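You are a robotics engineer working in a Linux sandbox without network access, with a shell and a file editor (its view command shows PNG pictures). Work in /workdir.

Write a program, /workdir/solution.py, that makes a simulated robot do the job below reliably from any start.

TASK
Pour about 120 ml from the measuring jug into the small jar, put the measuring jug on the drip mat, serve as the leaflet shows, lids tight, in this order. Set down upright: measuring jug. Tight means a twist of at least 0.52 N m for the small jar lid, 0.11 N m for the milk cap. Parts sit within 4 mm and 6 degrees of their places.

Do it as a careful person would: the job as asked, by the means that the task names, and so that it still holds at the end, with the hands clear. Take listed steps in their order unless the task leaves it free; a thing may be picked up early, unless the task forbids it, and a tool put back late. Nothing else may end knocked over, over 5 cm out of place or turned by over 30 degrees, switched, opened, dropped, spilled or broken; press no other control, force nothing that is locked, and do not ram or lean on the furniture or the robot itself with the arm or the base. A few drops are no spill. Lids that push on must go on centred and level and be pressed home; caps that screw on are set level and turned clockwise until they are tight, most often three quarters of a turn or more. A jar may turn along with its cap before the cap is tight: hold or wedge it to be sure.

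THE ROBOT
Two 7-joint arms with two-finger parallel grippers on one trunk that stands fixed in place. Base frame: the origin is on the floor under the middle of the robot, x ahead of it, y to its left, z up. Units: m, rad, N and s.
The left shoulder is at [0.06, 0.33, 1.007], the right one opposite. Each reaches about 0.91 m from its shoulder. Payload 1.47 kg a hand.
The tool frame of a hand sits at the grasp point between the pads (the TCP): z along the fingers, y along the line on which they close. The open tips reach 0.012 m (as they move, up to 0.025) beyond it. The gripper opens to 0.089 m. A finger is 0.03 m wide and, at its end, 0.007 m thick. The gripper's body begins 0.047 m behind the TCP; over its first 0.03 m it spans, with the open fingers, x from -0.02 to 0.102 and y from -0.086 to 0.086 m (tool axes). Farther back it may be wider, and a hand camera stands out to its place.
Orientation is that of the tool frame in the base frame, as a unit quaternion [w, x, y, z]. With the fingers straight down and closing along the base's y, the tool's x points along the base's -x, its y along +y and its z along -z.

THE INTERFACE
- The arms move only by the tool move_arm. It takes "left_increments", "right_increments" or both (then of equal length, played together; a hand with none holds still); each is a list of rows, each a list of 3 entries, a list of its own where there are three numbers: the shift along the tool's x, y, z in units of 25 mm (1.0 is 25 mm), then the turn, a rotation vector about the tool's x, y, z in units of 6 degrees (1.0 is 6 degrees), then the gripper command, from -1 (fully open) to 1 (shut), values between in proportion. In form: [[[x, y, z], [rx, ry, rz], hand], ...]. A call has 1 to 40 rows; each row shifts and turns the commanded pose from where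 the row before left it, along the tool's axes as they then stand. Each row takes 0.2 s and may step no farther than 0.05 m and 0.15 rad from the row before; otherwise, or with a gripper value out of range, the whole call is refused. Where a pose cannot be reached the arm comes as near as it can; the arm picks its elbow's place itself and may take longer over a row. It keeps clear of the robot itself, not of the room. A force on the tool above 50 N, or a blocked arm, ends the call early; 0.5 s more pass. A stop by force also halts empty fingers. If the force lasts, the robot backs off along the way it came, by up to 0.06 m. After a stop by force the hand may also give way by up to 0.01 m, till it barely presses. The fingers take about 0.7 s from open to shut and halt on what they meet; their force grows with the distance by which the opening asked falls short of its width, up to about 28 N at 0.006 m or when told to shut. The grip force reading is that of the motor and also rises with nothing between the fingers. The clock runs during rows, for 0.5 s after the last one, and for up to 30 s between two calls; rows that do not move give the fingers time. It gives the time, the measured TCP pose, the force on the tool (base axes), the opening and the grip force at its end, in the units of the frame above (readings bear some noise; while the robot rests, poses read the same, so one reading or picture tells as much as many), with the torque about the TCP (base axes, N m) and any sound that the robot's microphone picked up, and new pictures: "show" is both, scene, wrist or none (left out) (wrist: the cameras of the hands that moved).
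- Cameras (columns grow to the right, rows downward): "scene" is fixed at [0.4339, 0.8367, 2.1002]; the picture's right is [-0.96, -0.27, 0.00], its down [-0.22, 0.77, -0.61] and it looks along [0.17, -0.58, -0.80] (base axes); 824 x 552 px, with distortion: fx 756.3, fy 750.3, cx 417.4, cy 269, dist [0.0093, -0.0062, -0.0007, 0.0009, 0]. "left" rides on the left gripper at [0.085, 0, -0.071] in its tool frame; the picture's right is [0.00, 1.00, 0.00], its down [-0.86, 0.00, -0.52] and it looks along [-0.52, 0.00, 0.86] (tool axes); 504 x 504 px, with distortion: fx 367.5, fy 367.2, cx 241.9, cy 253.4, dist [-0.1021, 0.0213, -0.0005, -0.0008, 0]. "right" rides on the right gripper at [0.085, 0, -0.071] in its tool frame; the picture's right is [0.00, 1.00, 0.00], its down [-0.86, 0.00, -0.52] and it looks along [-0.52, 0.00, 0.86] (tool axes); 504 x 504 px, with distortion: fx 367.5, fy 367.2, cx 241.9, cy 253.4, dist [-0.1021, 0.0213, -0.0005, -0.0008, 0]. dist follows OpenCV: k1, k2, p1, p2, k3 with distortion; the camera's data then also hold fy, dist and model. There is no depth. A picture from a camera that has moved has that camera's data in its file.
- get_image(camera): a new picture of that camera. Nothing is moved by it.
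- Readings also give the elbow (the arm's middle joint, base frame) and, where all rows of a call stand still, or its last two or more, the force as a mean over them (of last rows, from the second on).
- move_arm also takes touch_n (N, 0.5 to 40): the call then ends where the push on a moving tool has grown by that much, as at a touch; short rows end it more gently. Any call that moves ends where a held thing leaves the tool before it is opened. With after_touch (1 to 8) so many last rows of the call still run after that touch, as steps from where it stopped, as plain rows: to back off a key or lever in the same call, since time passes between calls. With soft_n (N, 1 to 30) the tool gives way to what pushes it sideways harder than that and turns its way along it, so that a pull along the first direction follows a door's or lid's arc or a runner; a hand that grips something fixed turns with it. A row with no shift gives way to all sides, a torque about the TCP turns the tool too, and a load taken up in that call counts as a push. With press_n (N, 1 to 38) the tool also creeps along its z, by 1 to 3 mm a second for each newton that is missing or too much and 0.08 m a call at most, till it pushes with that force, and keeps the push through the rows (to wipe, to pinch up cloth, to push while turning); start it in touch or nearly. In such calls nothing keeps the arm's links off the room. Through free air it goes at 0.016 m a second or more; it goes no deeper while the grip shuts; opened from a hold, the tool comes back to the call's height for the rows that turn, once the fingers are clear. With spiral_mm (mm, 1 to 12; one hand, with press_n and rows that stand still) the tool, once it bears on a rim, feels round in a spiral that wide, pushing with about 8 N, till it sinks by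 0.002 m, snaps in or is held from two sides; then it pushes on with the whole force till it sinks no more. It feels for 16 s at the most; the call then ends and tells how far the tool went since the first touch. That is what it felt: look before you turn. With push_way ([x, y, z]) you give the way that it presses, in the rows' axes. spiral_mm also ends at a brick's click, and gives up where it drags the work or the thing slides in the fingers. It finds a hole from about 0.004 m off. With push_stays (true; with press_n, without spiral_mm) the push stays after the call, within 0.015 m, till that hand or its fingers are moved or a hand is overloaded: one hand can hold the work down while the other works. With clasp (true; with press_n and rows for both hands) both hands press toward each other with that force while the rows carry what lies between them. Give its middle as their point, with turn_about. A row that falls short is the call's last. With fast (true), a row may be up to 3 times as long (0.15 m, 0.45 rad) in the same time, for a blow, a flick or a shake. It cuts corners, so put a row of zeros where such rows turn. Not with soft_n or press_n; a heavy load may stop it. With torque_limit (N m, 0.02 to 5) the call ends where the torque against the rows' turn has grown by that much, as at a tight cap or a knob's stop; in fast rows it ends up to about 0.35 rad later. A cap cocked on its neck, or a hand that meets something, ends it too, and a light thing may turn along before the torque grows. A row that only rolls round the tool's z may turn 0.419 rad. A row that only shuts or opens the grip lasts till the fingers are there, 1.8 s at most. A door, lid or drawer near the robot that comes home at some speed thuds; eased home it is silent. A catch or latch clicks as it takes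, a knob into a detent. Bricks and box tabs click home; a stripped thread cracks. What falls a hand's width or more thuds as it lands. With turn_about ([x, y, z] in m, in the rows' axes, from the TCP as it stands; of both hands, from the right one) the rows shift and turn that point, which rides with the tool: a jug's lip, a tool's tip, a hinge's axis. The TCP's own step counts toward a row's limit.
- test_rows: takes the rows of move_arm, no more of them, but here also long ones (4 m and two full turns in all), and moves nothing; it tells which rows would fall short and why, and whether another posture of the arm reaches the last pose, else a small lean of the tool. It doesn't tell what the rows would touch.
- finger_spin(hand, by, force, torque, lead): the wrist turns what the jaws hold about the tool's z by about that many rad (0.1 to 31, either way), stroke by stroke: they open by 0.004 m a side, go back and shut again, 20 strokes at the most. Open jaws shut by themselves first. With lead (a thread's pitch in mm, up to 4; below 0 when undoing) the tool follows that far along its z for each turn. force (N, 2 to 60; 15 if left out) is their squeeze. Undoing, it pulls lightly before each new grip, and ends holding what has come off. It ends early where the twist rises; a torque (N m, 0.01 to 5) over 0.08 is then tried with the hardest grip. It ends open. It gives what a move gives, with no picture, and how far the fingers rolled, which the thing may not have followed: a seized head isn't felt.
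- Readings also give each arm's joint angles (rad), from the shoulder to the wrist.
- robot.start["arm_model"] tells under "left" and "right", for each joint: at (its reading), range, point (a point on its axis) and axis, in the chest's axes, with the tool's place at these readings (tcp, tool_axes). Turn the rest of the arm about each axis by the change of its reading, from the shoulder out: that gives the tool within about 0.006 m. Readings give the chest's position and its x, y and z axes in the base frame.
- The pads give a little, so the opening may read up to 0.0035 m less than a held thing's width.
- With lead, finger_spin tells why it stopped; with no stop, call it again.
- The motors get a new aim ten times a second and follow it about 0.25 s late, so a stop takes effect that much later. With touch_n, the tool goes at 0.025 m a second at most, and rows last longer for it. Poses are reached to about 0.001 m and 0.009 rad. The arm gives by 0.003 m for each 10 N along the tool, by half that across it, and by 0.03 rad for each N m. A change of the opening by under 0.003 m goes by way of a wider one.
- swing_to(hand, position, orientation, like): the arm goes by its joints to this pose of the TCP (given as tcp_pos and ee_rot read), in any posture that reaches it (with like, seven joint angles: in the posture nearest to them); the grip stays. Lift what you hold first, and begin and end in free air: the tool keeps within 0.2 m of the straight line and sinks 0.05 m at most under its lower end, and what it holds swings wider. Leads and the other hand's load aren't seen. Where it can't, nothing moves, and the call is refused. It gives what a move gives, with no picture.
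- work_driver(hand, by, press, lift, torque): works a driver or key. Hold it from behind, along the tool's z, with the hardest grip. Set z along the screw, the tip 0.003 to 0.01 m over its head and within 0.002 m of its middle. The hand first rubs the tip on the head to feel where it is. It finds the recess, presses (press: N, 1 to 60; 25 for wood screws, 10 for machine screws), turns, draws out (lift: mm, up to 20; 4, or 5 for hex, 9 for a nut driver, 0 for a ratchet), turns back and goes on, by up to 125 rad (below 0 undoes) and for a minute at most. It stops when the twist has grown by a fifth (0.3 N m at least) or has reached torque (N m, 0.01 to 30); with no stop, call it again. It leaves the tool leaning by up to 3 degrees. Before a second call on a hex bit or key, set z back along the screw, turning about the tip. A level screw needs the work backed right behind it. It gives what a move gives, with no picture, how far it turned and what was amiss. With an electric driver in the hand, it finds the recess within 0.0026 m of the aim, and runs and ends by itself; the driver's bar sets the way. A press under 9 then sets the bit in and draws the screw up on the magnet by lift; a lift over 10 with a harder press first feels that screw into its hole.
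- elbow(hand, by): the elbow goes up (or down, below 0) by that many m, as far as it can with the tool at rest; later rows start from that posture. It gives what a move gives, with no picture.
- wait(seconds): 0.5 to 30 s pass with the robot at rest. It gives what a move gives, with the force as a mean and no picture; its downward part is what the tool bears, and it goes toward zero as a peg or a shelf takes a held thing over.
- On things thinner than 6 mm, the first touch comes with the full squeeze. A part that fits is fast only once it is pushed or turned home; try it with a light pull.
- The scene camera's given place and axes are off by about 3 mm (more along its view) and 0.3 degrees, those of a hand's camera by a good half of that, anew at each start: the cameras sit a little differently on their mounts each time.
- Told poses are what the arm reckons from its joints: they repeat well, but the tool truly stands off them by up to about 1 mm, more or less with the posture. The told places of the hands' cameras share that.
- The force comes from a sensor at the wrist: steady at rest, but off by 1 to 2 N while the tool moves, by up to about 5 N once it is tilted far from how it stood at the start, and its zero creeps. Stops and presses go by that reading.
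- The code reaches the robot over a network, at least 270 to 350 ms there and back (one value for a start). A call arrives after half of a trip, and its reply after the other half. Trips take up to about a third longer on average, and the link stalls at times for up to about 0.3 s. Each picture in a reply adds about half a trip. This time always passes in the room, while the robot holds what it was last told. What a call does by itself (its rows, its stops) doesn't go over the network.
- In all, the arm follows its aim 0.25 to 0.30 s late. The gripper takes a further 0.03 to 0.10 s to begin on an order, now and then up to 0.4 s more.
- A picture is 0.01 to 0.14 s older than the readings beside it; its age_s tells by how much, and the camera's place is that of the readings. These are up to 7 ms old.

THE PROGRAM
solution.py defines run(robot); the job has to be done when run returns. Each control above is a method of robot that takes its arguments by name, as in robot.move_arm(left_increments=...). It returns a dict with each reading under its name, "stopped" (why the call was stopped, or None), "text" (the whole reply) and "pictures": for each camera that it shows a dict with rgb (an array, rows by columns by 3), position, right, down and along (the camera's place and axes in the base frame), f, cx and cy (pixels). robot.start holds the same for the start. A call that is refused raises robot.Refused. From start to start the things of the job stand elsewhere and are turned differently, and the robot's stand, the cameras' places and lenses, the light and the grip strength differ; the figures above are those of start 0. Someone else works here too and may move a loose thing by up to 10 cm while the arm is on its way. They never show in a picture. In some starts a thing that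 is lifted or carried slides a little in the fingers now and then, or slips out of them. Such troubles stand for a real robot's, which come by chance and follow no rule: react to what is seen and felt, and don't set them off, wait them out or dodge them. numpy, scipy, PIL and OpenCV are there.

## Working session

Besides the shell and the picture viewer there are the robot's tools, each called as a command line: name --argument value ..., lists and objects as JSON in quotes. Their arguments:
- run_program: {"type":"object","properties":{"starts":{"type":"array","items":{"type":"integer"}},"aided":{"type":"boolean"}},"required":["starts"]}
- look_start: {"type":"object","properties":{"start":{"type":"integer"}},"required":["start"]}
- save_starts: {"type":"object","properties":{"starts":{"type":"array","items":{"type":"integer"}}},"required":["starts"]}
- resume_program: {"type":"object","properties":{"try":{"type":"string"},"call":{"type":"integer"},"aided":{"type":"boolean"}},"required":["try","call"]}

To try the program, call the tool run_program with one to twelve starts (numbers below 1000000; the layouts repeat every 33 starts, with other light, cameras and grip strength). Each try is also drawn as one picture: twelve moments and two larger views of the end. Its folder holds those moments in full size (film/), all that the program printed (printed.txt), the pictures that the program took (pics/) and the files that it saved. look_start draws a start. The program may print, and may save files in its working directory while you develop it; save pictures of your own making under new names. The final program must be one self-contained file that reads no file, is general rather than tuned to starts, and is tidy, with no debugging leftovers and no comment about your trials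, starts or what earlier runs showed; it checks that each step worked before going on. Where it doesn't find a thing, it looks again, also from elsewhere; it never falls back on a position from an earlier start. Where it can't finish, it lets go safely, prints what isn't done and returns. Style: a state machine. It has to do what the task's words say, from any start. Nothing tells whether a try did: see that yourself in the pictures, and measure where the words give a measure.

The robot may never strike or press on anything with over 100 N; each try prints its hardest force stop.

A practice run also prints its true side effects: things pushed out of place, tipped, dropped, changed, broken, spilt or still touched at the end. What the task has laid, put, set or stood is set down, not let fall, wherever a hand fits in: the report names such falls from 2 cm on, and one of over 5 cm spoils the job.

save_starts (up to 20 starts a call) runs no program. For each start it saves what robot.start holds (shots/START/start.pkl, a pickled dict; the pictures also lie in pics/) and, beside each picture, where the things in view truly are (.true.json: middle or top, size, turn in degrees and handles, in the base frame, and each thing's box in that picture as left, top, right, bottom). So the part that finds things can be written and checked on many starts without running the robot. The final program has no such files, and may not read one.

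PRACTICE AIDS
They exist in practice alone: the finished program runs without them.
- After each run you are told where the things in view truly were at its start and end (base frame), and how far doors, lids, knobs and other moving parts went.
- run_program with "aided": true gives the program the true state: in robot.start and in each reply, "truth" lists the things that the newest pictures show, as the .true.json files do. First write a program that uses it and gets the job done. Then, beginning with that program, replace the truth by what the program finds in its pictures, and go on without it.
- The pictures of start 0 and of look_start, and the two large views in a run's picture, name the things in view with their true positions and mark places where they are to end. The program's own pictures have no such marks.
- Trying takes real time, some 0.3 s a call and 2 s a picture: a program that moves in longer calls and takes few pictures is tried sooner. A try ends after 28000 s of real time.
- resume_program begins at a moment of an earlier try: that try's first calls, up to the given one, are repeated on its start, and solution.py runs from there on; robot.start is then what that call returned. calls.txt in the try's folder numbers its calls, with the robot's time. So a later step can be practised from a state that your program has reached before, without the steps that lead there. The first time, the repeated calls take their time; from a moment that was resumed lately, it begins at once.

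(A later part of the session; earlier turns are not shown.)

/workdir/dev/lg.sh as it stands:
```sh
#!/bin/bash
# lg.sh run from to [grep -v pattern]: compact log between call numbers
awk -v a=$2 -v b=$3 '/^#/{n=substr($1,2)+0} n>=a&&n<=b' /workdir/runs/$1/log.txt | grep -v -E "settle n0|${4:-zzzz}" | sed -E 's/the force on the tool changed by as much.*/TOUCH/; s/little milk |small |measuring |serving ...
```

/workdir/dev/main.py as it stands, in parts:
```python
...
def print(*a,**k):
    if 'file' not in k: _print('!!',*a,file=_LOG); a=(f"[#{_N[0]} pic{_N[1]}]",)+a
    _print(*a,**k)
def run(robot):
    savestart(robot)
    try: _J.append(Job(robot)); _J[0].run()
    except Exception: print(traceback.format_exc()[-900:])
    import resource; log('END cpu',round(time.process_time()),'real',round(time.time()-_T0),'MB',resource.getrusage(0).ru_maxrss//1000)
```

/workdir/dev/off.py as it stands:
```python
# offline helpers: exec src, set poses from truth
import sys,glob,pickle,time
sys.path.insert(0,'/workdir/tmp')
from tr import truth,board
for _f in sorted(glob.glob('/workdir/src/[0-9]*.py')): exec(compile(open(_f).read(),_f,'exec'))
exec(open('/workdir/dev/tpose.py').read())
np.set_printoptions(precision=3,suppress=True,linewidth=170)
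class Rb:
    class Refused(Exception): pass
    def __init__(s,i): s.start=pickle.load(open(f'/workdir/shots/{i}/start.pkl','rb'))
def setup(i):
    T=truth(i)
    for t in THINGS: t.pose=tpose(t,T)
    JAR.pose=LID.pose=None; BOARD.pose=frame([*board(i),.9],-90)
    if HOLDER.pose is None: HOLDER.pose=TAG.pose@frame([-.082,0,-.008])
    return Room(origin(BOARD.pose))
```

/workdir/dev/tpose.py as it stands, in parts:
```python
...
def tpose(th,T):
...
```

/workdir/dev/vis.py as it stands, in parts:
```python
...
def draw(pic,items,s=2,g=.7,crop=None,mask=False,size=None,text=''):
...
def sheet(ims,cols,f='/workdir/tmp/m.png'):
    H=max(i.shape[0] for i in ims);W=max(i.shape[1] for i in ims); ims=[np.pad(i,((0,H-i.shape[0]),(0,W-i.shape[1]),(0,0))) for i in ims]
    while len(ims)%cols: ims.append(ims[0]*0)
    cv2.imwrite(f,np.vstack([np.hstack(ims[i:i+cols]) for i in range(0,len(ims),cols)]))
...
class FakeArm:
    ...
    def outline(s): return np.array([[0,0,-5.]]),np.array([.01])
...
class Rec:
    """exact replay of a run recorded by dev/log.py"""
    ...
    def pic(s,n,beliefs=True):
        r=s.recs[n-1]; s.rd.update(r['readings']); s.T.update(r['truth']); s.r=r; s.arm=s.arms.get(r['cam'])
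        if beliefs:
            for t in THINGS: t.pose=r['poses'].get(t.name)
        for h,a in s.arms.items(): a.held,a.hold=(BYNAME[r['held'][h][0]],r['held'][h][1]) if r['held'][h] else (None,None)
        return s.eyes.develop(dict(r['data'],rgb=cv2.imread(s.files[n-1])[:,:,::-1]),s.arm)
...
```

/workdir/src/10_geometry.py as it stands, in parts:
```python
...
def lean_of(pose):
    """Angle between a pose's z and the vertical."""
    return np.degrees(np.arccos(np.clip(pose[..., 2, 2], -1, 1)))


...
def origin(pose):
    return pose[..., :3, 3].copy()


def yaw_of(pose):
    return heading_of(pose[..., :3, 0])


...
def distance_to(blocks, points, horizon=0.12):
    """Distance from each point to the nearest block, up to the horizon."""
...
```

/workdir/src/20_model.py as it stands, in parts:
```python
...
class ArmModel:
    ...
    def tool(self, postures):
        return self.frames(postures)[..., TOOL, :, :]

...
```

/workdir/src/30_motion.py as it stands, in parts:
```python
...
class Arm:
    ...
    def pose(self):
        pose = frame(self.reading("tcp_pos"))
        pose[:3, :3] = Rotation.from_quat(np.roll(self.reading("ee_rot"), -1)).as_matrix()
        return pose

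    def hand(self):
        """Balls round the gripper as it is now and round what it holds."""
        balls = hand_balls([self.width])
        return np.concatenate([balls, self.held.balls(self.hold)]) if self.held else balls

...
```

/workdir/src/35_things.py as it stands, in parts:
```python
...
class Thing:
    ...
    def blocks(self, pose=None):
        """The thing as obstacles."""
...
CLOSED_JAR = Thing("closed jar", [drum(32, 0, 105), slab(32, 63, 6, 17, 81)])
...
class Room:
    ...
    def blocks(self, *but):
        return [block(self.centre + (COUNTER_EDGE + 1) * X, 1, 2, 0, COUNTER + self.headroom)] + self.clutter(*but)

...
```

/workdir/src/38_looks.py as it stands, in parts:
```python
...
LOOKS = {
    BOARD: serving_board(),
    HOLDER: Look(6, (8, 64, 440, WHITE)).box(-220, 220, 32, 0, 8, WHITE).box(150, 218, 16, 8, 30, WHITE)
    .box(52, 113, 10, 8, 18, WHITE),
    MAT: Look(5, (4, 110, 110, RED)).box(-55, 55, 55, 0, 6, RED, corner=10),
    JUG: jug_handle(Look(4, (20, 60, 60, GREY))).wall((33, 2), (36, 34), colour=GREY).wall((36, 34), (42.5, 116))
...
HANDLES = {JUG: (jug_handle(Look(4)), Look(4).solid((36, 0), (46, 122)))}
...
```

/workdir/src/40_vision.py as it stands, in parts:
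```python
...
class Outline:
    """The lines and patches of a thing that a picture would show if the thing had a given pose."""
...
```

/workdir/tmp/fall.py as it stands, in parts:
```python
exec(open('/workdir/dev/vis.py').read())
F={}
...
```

```bash
cd /workdir; cat > dev/show.py <<'EOF'
# show.py cols scale run:pic[:thing] ... ; draws truth outline if thing given
exec(open('/workdir/dev/vis.py').read())
ims=[]; R={}
for a in sys.argv[3:]:
    run,n,*t=a.split(':'); run=run.replace('_','_start'); r=R[run]=R.get(run) or Rec(run); p=r.pic(int(n)); items=[]
    for nm in t:
        th=eval(nm.upper().rstrip('!')); pose=tpose(th,r.T) if nm[-1]=='!' else next((x.pose@x.hold for x in r.arms.values() if x.held is th),th.pose); items.append(Outline(LOOKS[th],pose,p,[]))
        if th in HANDLES: items.append(Outline(HANDLES[th][0],pose,p,[]))
    ims.append(draw(p,items,float(sys.argv[2]),text=a))
sheet(ims,int(sys.argv[1]))
EOF
python dev/show.py 3 .95 012_6:21 012_4:13:closed_jar 012_5:17:closed_jar 012_10:44 012_10:45 012_10:47; dev/lg.sh 012_start6 65 68|cut -c1-150; cat src/38_looks.py
```

```text
 | P20r | TRACK closed jar l0.75 c0.72 n1025 moved[.8 -.2 -.6] err(.0,.3,-.6) yaw0.8 lean0.0/0
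#67 146.9 r go/go [.3095,-.0842,.9933] [-.6,.5,.6] [-.02,.05,-.01] .0783 .3 y166.8 
#68 148.4 r hold_jar/close_on/grip n1 [.3063,-.079,.9991] [-7.2,4.2,10.2] [.23,-.07,.23] .042 2.3 y165.8 


# ---------------------------------------------------------------------------------------- how things look

# Colours, against that of the counter: log red over green, log blue over green, log brightness.
BARE, WHITE, CREAM, GREY = (0, 0, 0), (-0.13, 0.21, 0.45), (-0.08, 0.15, 0.35), (-0.06, 0.15, -0.37)
RED, GREEN, BLUE, YELLOW = (0.86, 0.13, -0.7), (-1.19, -0.27, -0.5), (-0.81, 0.81, -0.3), (0.1, -0.6, -0.15)
ORANGE, BROWN, TEAK, BIRCH = (0.5, -0.6, -0.7), (0.16, -0.04, -0.95), (0.23, -0.21, -0.53), (0.12, -0.2, -0.2)
STEEL, BLACK = (-0.05, 0.11, -0.15), (-0.09, 0.2, -0.8)


def pieces(corners, step):
    """Middles and spans of the pieces that a chain of straight lines falls into."""
    corners = np.array(corners, float)
    counts = np.ceil(norm(np.diff(corners, axis=0)) / step).astype(int)
    stops = np.concatenate([np.linspace(a, b, count, endpoint=False)
                            for a, b, count in zip(corners, corners[1:], counts)] + [corners[-1:]])
    return (stops[1:] + stops[:-1]) / 2, np.diff(stops, axis=0)


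class Look:
    """The lines and colours that a thing shows; it is described in mm.

    A line is a short piece of a cone's side: middle, span, radius (its sign picks the side) and slope.
    A patch is a piece of surface: middle, normal times area, and colour. The core is where the thing's
    main colour is found however it lies: height, extent along the base's x and y, and colour.
    """

    def __init__(self, step, core=None):
        self.step, self.core = step, core
        self.middle, self.extent = np.zeros(3), 0.0
        self.lines, self.patches = np.zeros((0, 8)), np.zeros((0, 9))
        self.profile, self.boxes = None, []

    def add_lines(self, middles, spans, radii, slopes):
        radii, slopes = np.broadcast_arrays(radii, slopes, middles[:, 0])[:2]
        for side in (1, -1) if radii.any() else (1,):
            rows = np.column_stack([middles * MM, spans * MM, side * radii * MM, slopes])
            self.lines = np.concatenate([self.lines, rows])
        self.middle = (self.lines[:, :3].min(0) + self.lines[:, :3].max(0)) / 2
        self.extent = (norm(self.lines[:, :3] - self.middle) + self.lines[:, 6]).max()
        return self

    def add_patches(self, middles, normals, colour):
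        self.patches = np.concatenate([self.patches, np.hstack(np.broadcast_arrays(middles * MM, normals, colour))])
        return self

    def wire(self, *corners, radius=0.0):
        return self.add_lines(*pieces(corners, self.step), radius, 0.0)

    def ring(self, radius, z, x=0.0, y=0.0):
        count = max(16, int(np.ceil(2 * np.pi * radius / min(self.step, 4))))
        return self.wire(*(x, y, z) + radius / np.cos(np.pi / count) * direction(np.linspace(0, 360, count + 1)))

    def oblong(self, left, right, near, far, z, corner=1.0):
        for y in near, far:
            self.wire((left + corner, y, z), (right - corner, y, z))
        for x in left, right:
            self.wire((x, near + corner, z), (x, far - corner, z))
        return self

    def box(self, left, right, half, low, high, colour, corner=1.0):
        self.boxes.append(slab(left, right, half, low, high))
        x, y = np.meshgrid((left + right) / 2 + spaced((right - left) / 2 - 8, 20), spaced(half - 8, 20))
        self.add_patches(np.column_stack([x.ravel(), y.ravel(), high + 0 * x.ravel()]), Z, colour)
        return self.oblong(left, right, -half, half, high, corner)

    def wall(self, *profile, colour=None):
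        """A turned surface; its profile is a list of radii and heights, anticlockwise round the material."""
        (radii, heights), (outward, upward) = (part.T for part in pieces(profile, self.step))
        steep = upward > 0
        self.add_lines(np.outer(heights[steep], Z), np.outer(upward[steep], Z), radii[steep],
                       outward[steep] / upward[steep])
        radial = direction(np.arange(0, 360, 30))
        for (radius, z), (out, up) in zip(*pieces(profile, 3 * self.step)) if colour else ():
            self.add_patches(radius * radial + z * Z, radius * (up * radial - out * Z), colour)
        return self

    def solid(self, *profile):
        """Makes a turned body opaque."""
        self.profile = np.array(profile).T * MM
        return self

    def contains(self, points, margin):
        inside = distance_to(self.boxes, points, 0.01) < margin
        if self.profile is not None:
            radii, heights = self.profile
            z = points[..., 2]
            inside |= ((norm(points[..., :2]) < np.interp(z, heights, radii) + margin)
                       & (z > heights[0] - margin) & (z < heights[-1] + margin))
        return inside


def closure(look, radius, low, colour):
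    top = low + 14
    return (look.solid((radius, low), (radius, top)).ring(radius, low + 0.8).ring(radius - 0.1, top)
            .wall((radius, low + 1), (radius, top - 1), colour=colour).wall((radius - 2, top), (0, top), colour=colour))


def jar_handle(look):
    return look.wire((34, 0, 73.5), (48, 0, 73.8), (53.5, 0, 70), (55.3, 0, 63), (55.3, 0, 42), (53.5, 0, 36),
                     (48, 0, 32.3), (34, 0, 28.3), radius=4.9)


def jug_handle(look):
    return look.wire((46, 0, 112), (58, 0, 111), (65, 0, 107), (68.5, 0, 100), (68.5, 0, 68), (63.5, 0, 35), radius=4.7)


def glass_jar(look):
    return jar_handle(look).wall((31.7, 4), (31.7, 77)).ring(31.3, 0.7)


def serving_board():
    look = Look(5, (26, 116, 300, TEAK)).box(-150, 150, 58, 0, 26, TEAK).oblong(14, 66, -43.45, -37.15, 26)
    for part, diameter in (JAR, 66.5), (BOTTLE, 42), (VIAL, 30), (STRAW, 13.5), (STIRRER, 9.5):
        look.ring(diameter / 2, 26, *PLACES[part][1][:2, 3] / MM)
    return look


LOOKS = {
    BOARD: serving_board(),
    HOLDER: Look(6, (8, 64, 440, WHITE)).box(-220, 220, 32, 0, 8, WHITE).box(150, 218, 16, 8, 30, WHITE)
    .box(52, 113, 10, 8, 18, WHITE),
    MAT: Look(5, (4, 110, 110, RED)).box(-55, 55, 55, 0, 6, RED, corner=10),
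    JUG: jug_handle(Look(4, (20, 60, 60, GREY))).wall((33, 2), (36, 34), colour=GREY).wall((36, 34), (42.5, 116))
    .ring(32.7, 0.3).ring(44.3, 121),
    CLOSED_JAR: closure(glass_jar(Look(4, (100, 56, 56, GREEN))), 31.3, 91, GREEN),
    JAR: glass_jar(Look(4)).wall((28.2, 88), (28.2, 101)).ring(28.2, 102).ring(25.4, 102).ring(31.7, 78),
    LID: closure(Look(3, (10, 56, 56, GREEN)), 31.3, 0, GREEN).ring(29.5, 0),
    CAP: closure(Look(2.5, (10, 28, 28, BLUE)), 16.25, 0, BLUE).ring(14, 0),
    BOTTLE: Look(2.5, (22, 32, 32, CREAM)).solid((19, 0), (20, 2), (20, 45), (12.4, 58), (12, 74))
    .wall((20, 2), (20, 45), (13, 57), colour=CREAM).wall((12.35, 60), (12.35, 73), colour=WHITE)
    .ring(19.7, 1.5).ring(12, 74).ring(8.8, 74),
    VIAL: Look(2.5, (16, 22, 22, ORANGE)).solid((14, 0), (14, 46), (11.6, 53), (11.6, 62))
    .wall((14, 1), (14, 44), colour=ORANGE).wall((14, 46), (11.6, 53), (11.6, 62), colour=WHITE)
    .ring(13.8, 1).ring(14, 46).ring(11.4, 62).ring(8.1, 62),
    CORK: Look(2, (13, 18, 18, BROWN)).solid((7.2, 0), (7.5, 8.9), (12, 9), (12, 19.5), (10.5, 21))
    .wall((7.5, 0), (7.5, 9), colour=BIRCH).wall((7.5, 9), (12, 9), (12, 19.5), (0, 19.5), colour=BROWN)
    .ring(7, 0).ring(12, 9.1).ring(11.8, 19.6),
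    COLLAR: Look(2.5, (14, 34, 34, YELLOW)).solid((18.4, 0), (18.4, 18))
    .wall((18.4, 0), (18.4, 18), (8, 18), colour=YELLOW).ring(18.4, 0.6).ring(18.2, 18).ring(6, 18),
    STRAW: Look(4, (6, 10, 10, STEEL)).solid((6, 0), (6, 160)).wall((6, 0), (6, 160), colour=STEEL)
    .ring(6, 0).ring(5.2, 160),
    STIRRER: Look(3, (5, 8, 8, BIRCH)).solid((4, 0), (4, 129), (7, 131), (7, 150)).wall((4, 0), (4, 128), colour=BIRCH)
    .wall((7, 132), (7, 148), colour=BIRCH).ring(4, 0).ring(6.6, 149.6),
    TAG: Look(2.5, (5, 40, 40, BLACK)).box(-25, 25, 2.5, 0, 46, BLACK).oblong(-25, 25, -2.5, 2.5, 0)}
for corner_x, corner_y in itertools.product((-25, 25), (-2.5, 2.5)):
    LOOKS[TAG].wire((corner_x, corner_y, 1), (corner_x, corner_y, 45))
    LOOKS[TAG].add_patches(np.array([(corner_x / 2, corner_y, z) for z in (8, 20)]), corner_y * Y, BLACK)
# A handle is looked for only where it stands out from its vessel.
HANDLES = {JUG: (jug_handle(Look(4)), Look(4).solid((36, 0), (46, 122)))}
HANDLES[JAR] = HANDLES[CLOSED_JAR] = (jar_handle(Look(1.5)), Look(4).solid((35, -2), (35, 107)))
# The outline of the wide open fingers, in the tool frame.
FINGERS = Look(2)
for mirror, ends in itertools.product((1, -1), [
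        ((9.7, 45, 11.8), (-12.3, 45, 11.8)), ((-15.5, 45, 7.3), (-15.5, 45, -17.7)),
        ((13.7, 47.5, 12.6), (13.7, 52, 12.6)), ((13.7, 53.35, 9.3), (13.7, 53.35, 2.3))]):
    FINGERS.wire(*np.array(ends) * (1, mirror, 1))
```

View /workdir/tmp/m.png

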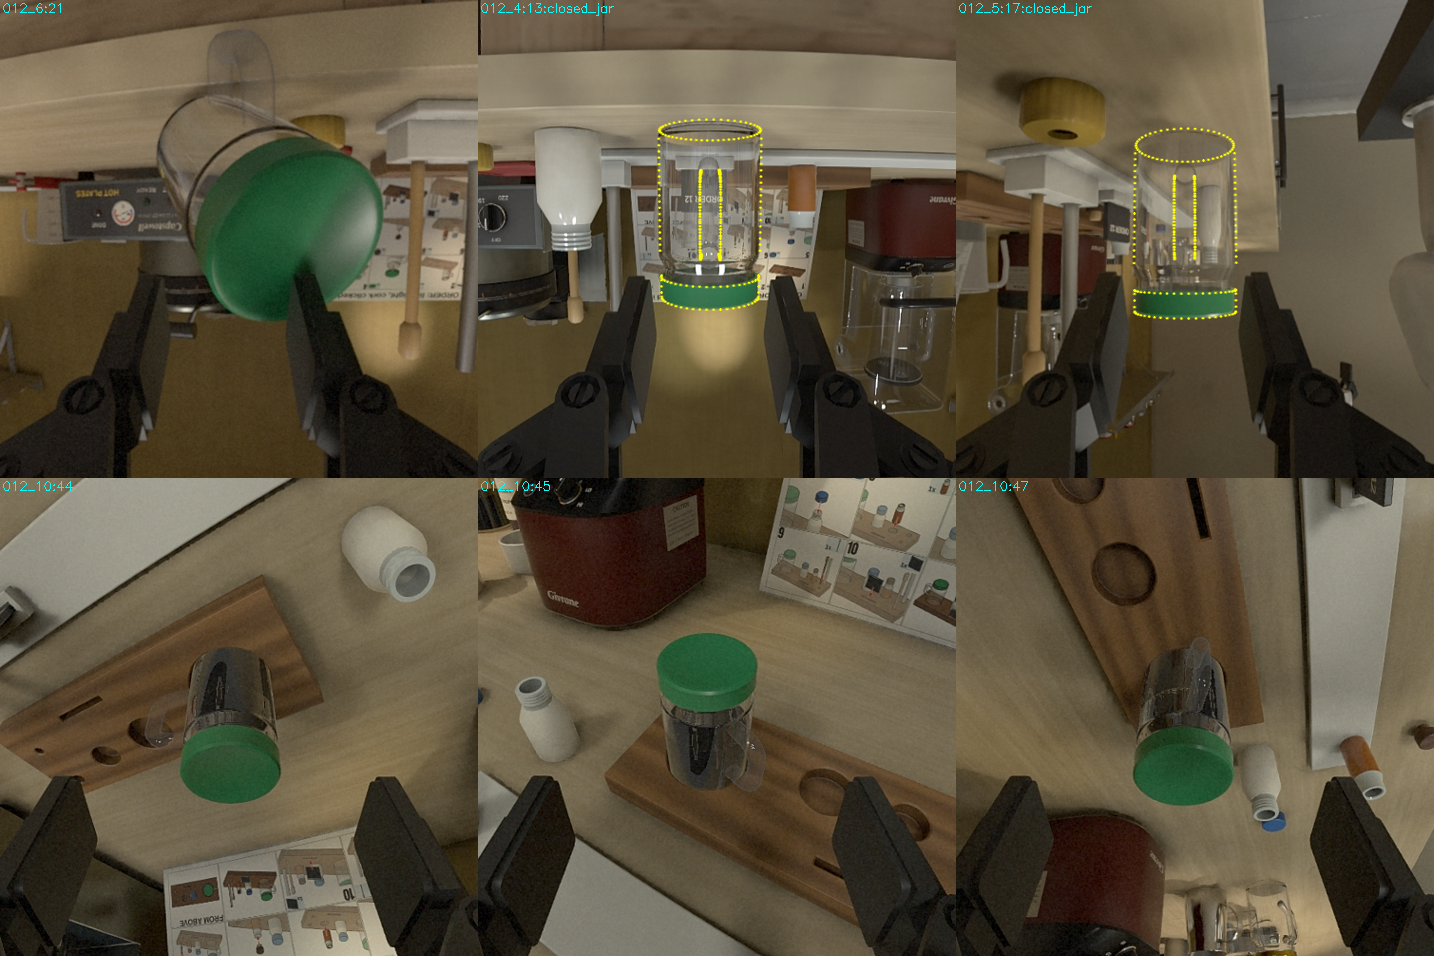

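```bash
cd /workdir; cat > tmp/t.py <<'EOF'
exec(open('/workdir/dev/vis.py').read())
r=Rec('012_start6'); q1=np.array(r.recs[20]['readings']['right_joint angles']); r.pic(20); a=r.arms['right']; q0=a.posture
print(q0,q1); hand=a.hand(); bl=CLOSED_JAR.blocks()
for s in np.linspace(0,1,13):
    q=q0+s*(q1-q0); c,rad=a.outline(q,hand); g=distance_to(bl,c)-rad; i=g.argmin(); T=a.model.tool(q)
    print(f'{s:.2f}',origin(T),f'{yaw_of(T):.0f} {180-lean_of(T):.0f}',f'{g[i]*1000:.1f}',hand[i-len(a.model.balls),:4]*1000)
EOF
python tmp/t.py; grep -n "^ *6[4-8]" runs/012_start6/calls.txt | cut -c1-400; ls runs/012_start6
```

```text
[-0.073 -0.241  0.543  1.967  0.126  1.367 -0.372] [ 0.675 -0.604  0.661  2.726 -0.958  1.028 -1.077]
0.00 [ 0.423 -0.111  1.068] 46 1 47.9 [ 0.    43.    11.598  5.   ]
0.08 [ 0.409 -0.11   1.055] 54 6 35.4 [ 11.    -43.     11.598   5.   ]
0.17 [ 0.397 -0.11   1.043] 62 12 28.4 [11.    43.    11.598  5.   ]
0.25 [ 0.386 -0.111  1.034] 70 18 21.5 [11.    43.    11.598  5.   ]
0.33 [ 0.376 -0.11   1.026] 78 24 15.7 [11.    43.    11.598  5.   ]
0.42 [ 0.367 -0.11   1.02 ] 86 30 10.8 [11.    43.    11.598  5.   ]
0.50 [ 0.359 -0.108  1.016] 94 36 6.4 [11.    43.    11.598  5.   ]
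0.58 [ 0.351 -0.106  1.012] 103 41 9.0 [11.    43.    11.598  5.   ]
0.67 [ 0.343 -0.102  1.009] 111 46 16.7 [-11.     43.     11.598   5.   ]
0.75 [ 0.335 -0.097  1.007] 121 52 27.6 [-11.     43.     11.598   5.   ]
0.83 [ 0.326 -0.092  1.004] 133 56 35.6 [ 0.    43.    11.598  5.   ]
0.92 [ 0.317 -0.086  1.002] 147 61 45.9 [ 0.    43.    11.598  5.   ]
1.00 [ 0.307 -0.079  0.999] 166 65 54.1 [-11.    -43.     11.598   5.   ]
64:64 141.5 s move_arm
65:65 142.9 s wait
66:66 143.2 s get_image
67:67 146.9 s swing_to
68:68 148.4 s move_arm
calls.txt
film
film.png
log.txt
pics
printed.txt
rec
solution.py
```

```bash
cd /workdir
for s in 2 22; do grep -h -E "LEVEL|(TRACK|INHAND) measuring" runs/012_start$s/log.txt | sed 's/measuring //;s/ before.*//' | awk '/LEVEL/{printf "%s",$0;next}{printf "\n%s",$0}' | sed 's/  */ /g'; echo;  grep -h -E "squeeze.* 0.0(0|1|7[0-9][0-9]) " runs/012_start$s/log.txt | cut -c1-150; done; grep -E "TRACK small|FIND small|(TRACK|INHAND) meas" runs/012_start4/log.txt | head -14; dev/lg.sh 012_start22 335 344 | cut -c1-250
```

```text
 TRACK jug l0.52 c0.49 n1698 moved[-1.1 -1.2 0.9] err(-0.3,-0.5,1.4) yaw-0.3 lean0.0/0
 INHAND jug l0.35 n1577 moved[0.7 0.1 0.7] [-0.7 0.5 -1.9] err(-1.6,1.0,0.5) yaw-3.6 lean1.1/2 was(-2.3,2.7,0.1) yaw-1.7 lean0.3/2
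 TRACK jug l0.50 c0.49 n1677 moved[ 1.3 -0.4 -0. ] err(0.4,-0.2,-0.0) yaw-1.5 lean0.0/0
 TRACK jug l0.66 c0.49 n1130 moved[ 0.4 0.1 -0.3] err(0.8,-0.1,-0.4) yaw-1.5 lean0.0/0
 INHAND jug l0.62 n1315 moved[-8.8 -0.1 -1.8] [-0.2 -4.9 -0.2] err(0.6,-0.1,-2.3) yaw-0.1 lean4.9/4 was(3.4,-0.0,2.2) yaw0.1 lean0.0/4 LEVEL 96.0 0.03 tilt46.0 LEVEL 95.0 0.06 tilt50.0 LEVEL 59.5 0.06 tilt54.0 LEVEL 60.0 0.05 tilt58.0 LEVEL 94.5 0.05 tilt62.0 LEVEL 94.0 0.06 tilt66.0 LEVEL 22.5 0.25 tilt70.0 LEVEL 69.0 0.67 tilt74.0 LEVEL 99.0 0.94 tilt78.0 LEVEL 117.5 0.88 tilt81.7 LEVEL 115.5 0.55 tilt81.7 LEVEL 126.0 0.89 tilt82.7 LEVEL 122.0 0.56 tilt82.7
 INHAND jug l0.63 n1345 moved[-4.4 0.3 -0.4] [ 0.1 -2.3 -0. ] err(0.3,-0.4,0.1) yaw-0.1 lean2.1/1 was(1.2,0.0,3.0) yaw-0.0 lean0.2/1
 TRACK jug l0.78 c0.49 n923 moved[ 0.9 0.5 -0.2] err(0.4,-0.4,-0.2) yaw108.0 lean0.0/0
#94 182.5 l close_on/squeeze/grip n1 [0.7891,0.0993,0.9728] [-2.0,-1.2,-3.6] [0.32,-0.55,0.04] 0.0784 27.9 y28.8  
#114 222.3 r close_on/squeeze/grip n1 [0.602,0.2119,1.0024] [0.0,0.0,-0.1] [0.01,-0.01,0.03] 0.01 28.1 y62.2  

 TRACK jug l0.52 c0.76 n1209 moved[-0.6 -1.4 -0.5] err(-0.8,-1.4,-0.2) yaw0.4 lean0.0/0
 INHAND jug l0.14 n1395 moved[-1.3 -0.3 0.1] [-0.2 -0.5 0.3] err(-3.8,-7.8,6.6) yaw7.1 lean0.5/9 was(-3.7,-8.1,7.7) yaw6.8 lean0.2/9 LEVEL 59.5 0.06 tilt46.0 LEVEL 49.5 0.09 tilt50.0 LEVEL 58.5 0.09 tilt54.0 LEVEL 7.0 0.38 tilt58.0 LEVEL 48.0 0.23 tilt62.0 LEVEL 84.0 0.63 tilt66.0 LEVEL 102.0 0.80 tilt68.9 LEVEL 105.0 0.75 tilt70.3 LEVEL 115.5 0.59 tilt71.5 LEVEL 122.5 0.58 tilt72.0 LEVEL 116.5 0.69 tilt72.0 LEVEL 117.0 0.67 tilt72.5 LEVEL 117.0 0.69 tilt72.5
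 INHAND jug l0.19 n1408 moved[-0.6 -0.4 0.9] [-0.1 -0.3 0.3] err(-7.8,4.6,6.9) yaw7.8 lean0.5/9 was(-7.8,5.3,7.9) yaw7.6 lean0.2/9
 TRACK jug l0.48 c0.82 n999 moved[ 7.1 -1.1 -0.5] err(-1.8,-1.1,-0.5) yaw8.6 lean0.0/0
   TRACK small jar l0.61 c0.49 n1308 moved[-0.5 -0.1  0.7] err(-0.2,-0.5,0.1) yaw-0.9 lean0.0/0
   TRACK measuring jug l0.56 c0.94 n1270 moved[-0.4 -0.1  0.2] err(0.1,-0.4,0.5) yaw0.7 lean0.0/0
   INHAND measuring jug l0.12 n1555 moved[-1.3 -1.3 -1.9] [-1.2  0.1  0.3] err(-30.7,-48.1,0.2) yaw2.3 lean1.0/1 was(-30.0,-49.3,-0.0) yaw2.0 lean0.2/1
   TRACK small jar l0.32 c0.49 n1348 moved[  4.2 -11.2  -0.2] err(-8.0,-32.5,-0.1) yaw-88.4 lean0.0/0
   FIND small jar 1p q0.52 h0 [0.382 0.053 0.9  ] err(-1.3,-0.3,0.0) yaw-107.9 lean0.1/0 cpu1.9
   FIND small jar 1p q0.48 h0 [0.383 0.053 0.9  ] err(-1.1,-0.1,-0.0) yaw43.3 lean0.0/0 cpu1.9
   FIND small jar 2p q0.51 h0 [0.383 0.053 0.9  ] err(-0.9,-0.0,0.5) yaw43.3 lean0.1/0 cpu4.8
   FIND small jar 3p q0.52 h0 [0.383 0.053 0.9  ] err(-0.6,-0.1,0.5) yaw66.2 lean0.1/0 cpu6.7
   FIND small jar 3p None cpu2.8
   FIND small jar 4p q0.52 h0 [0.383 0.053 0.9  ] err(-0.6,-0.0,0.3) yaw66.2 lean0.1/0 cpu7.5
   FIND small jar 4p q0.53 h0 [0.383 0.053 0.9  ] err(-0.4,-0.1,0.2) yaw78.1 lean0.0/0 cpu7.7
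   FIND small jar 4p q0.55 h0 [0.384 0.053 0.9  ] err(-0.2,-0.6,0.0) yaw-0.2 lean0.1/0 cpu7.2
   FIND small jar 1p q0.53 h0 [0.383 0.052 0.9  ] err(-0.8,-0.9,0.0) yaw-0.7 lean0.0/0 cpu2.2
   FIND small jar 2p q0.54 h0 [0.383 0.052 0.9  ] err(-0.9,-0.7,0.5) yaw-0.3 lean0.2/0 cpu4.3

#335 665.1 l leave/withdraw/move n5 [.6164,.27,1.0659] [.5,.0,-.5] [.0,.07,.01] .0775 .0 y18.6 
#336 668.5 l go/go [.5467,.3091,1.0997] [.6,.0,-.3] [.01,.07,.0] .0775 .1 y150.0 
#337 669.8 l locate/look_at/grip n1 [.5467,.3091,1.0998] [.5,-.2,-.3] [.04,.05,.02] .0888 .0 y149.9 | P55l | FIND closed jar 1p q0.56 h0 [.616 .269 .913] err(-1.8,-1.2,-.9) yaw4.1 lean0.2/0 cpu2.6
#339 675.7 l go/go [.5017,.2037,1.0489] [.2,.2,-.5] [.02,-.06,.03] .0888 .0 y29.1 | P56l | FIND closed jar 2p q0.62 h1 [.615 .27 .913] err(-1.8,-.8,-.6) yaw3.6 lean0.1/0 cpu0.7
#342 682.6 l go/go [.6156,.27,1.0619] [.4,.1,-.4] [.0,.05,-.01] .0888 .1 y105.1 
#343 683.9 l turn_jar/come_to_twist/grip n1 [.6156,.2701,1.0617] [.6,.0,-.2] [.01,.08,.01] .0775 .1 y105.1 | P57l | TRACK closed jar l0.71 c0.53 n804 moved[.3 .6 -.3] err(-1.4,-.3,-.9) yaw-44.4 lean0.0/0
!! tighten_lid: the closed jar is in doubt: it has moved
```

```bash
cd /workdir; python dev/show.py 3 .95 012_4:33:jug 012_4:34:jug 012_4:35:jar 012_22:25:jug 012_22:26:jug 012_22:34; dev/lg.sh 012_start4 152 166|cut -c1-130;  grep -B12 -m1 "INHAND meas" runs/012_start22/log.txt | cut -c1-130 | grep -v settle
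```

```text
#152 334.5 l pick/go [.7175,-.0704,1.0227] [-.9,-.3,1.5] [-.05,.08,-.02] .0777 .1 y20.5 
#153 336.0 l pick/close_on/grip n1 [.7165,-.0712,1.0212] [-.7,-.3,1.5] [-.02,.1,-.01] .028 .0 y19.9 | P33l | TRACK jug l0.56 c0.94
#156 339.4 l pick/close_on/move n1 [.7274,-.0671,1.0112] [-1.1,.3,1.2] [-.07,.05,-.08] .028 .0 y19.9 
#157 342.0 l pick/close_on/reach_in n9 touch_n=7 [.7588,-.0562,.9841] [-.8,.0,1.6] [-.07,.1,-.05] .028 .1 y19.6 
#158 343.5 l close_on/squeeze/grip n1 [.7588,-.056,.9843] [-.5,-.2,2.5] [.09,.12,-.04] .0112 23.8 y19.3 
#159 345.3 l lift/withdraw/move n5 [.7588,-.0561,1.0278] [-.5,-.3,-1.0] [-.14,.1,-.01] .0112 23.8 y19.6 
#160 347.8 l go/go [.58,-.066,1.2004] [-.1,.6,-.1] [-.14,.26,-.09] .0112 23.2 y-4.4 
#161 350.5 l go/go [.2486,.0065,1.0242] [.3,.6,-.8] [-.07,.33,-.13] .0112 23.2 y-30.6 
#162 352.8 r go/go [.2663,-.2328,1.3318] [-.3,.3,-.2] [-.05,-.05,-.03] .0403 .0 y-27.0 
#163 354.6 r go/go [.4474,.0112,1.0472] [.3,.2,.1] [-.06,.01,-.03] .0403 .0 y-15.0 
#164 356.0 r pour/grip n1 [.4479,.0113,1.0473] [-.1,.4,.1] [-.08,-.04,-.01] .0889 .0 y-15.1 | P34l | INHAND jug l0.12 n1555 moved[
!! pour: the jar is in doubt: it seems to be elsewhere
   TRACK measuring jug l0.52 c0.76 n1209 moved[-0.6 -1.4 -0.5] err(-0.8,-1.4,-0.2) yaw0.4 lean0.0/0
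#151 334.0 l pick/close_on/move n1 [0.7218,0.1891,1.0108] [0.0,0.3,-0.2] [-0.03,-0.04,0.01] 0.0276 0.1 y-49.8  
#152 337.0 l pick/close_on/reach_in n10 touch_n=7 [0.7443,0.1617,0.9828] [0.0,0.4,-0.3] [-0.05,-0.03,0.01] 0.0276 0.1 y-49.7  
#153 338.4 l close_on/squeeze/grip n1 [0.7439,0.1611,0.9833] [0.1,0.3,-0.2] [-0.01,-0.06,0.0] 0.0103 27.7 y-49.8  
#154 340.2 l lift/withdraw/move n5 [0.7436,0.1613,1.0276] [-0.1,0.4,-2.3] [0.01,0.04,0.01] 0.0103 27.7 y-49.5  
#155 343.5 l go/travel/travel n0 [0.7045,0.2093,1.2142] [0.1,0.2,-2.0] [0.04,0.08,0.01] 0.01 27.8 y-50.0  
#156 347.4 l go/travel/travel n0 [0.2333,-0.1446,1.1554] [0.0,0.3,-1.9] [-0.01,0.08,0.0] 0.01 28.1 y-14.8  
#157 348.9 l go/travel/travel n0 [0.2397,-0.1005,1.0227] [-0.4,0.2,-1.7] [0.02,0.09,0.03] 0.01 27.3 y-15.6  
#158 353.1 r go/travel/travel n0 [0.4575,-0.2029,1.028] [1.6,-0.3,0.5] [0.02,0.16,0.11] 0.0415 0.0 y-60.0  
#159 354.5 r pour/grip n1 [0.4576,-0.2034,1.028] [1.3,-0.7,0.6] [0.06,0.11,0.07] 0.0888 0.0 y-60.0  
PIC 30 left pour/look_in_hand 
   INHAND measuring jug l0.14 n1395 moved[-1.3 -0.3  0.1] [-0.2 -0.5  0.3] err(-3.8,-7.8,6.6) yaw7.1 lean0.5/9 was(-3.7,-8.1,7.7) 
```

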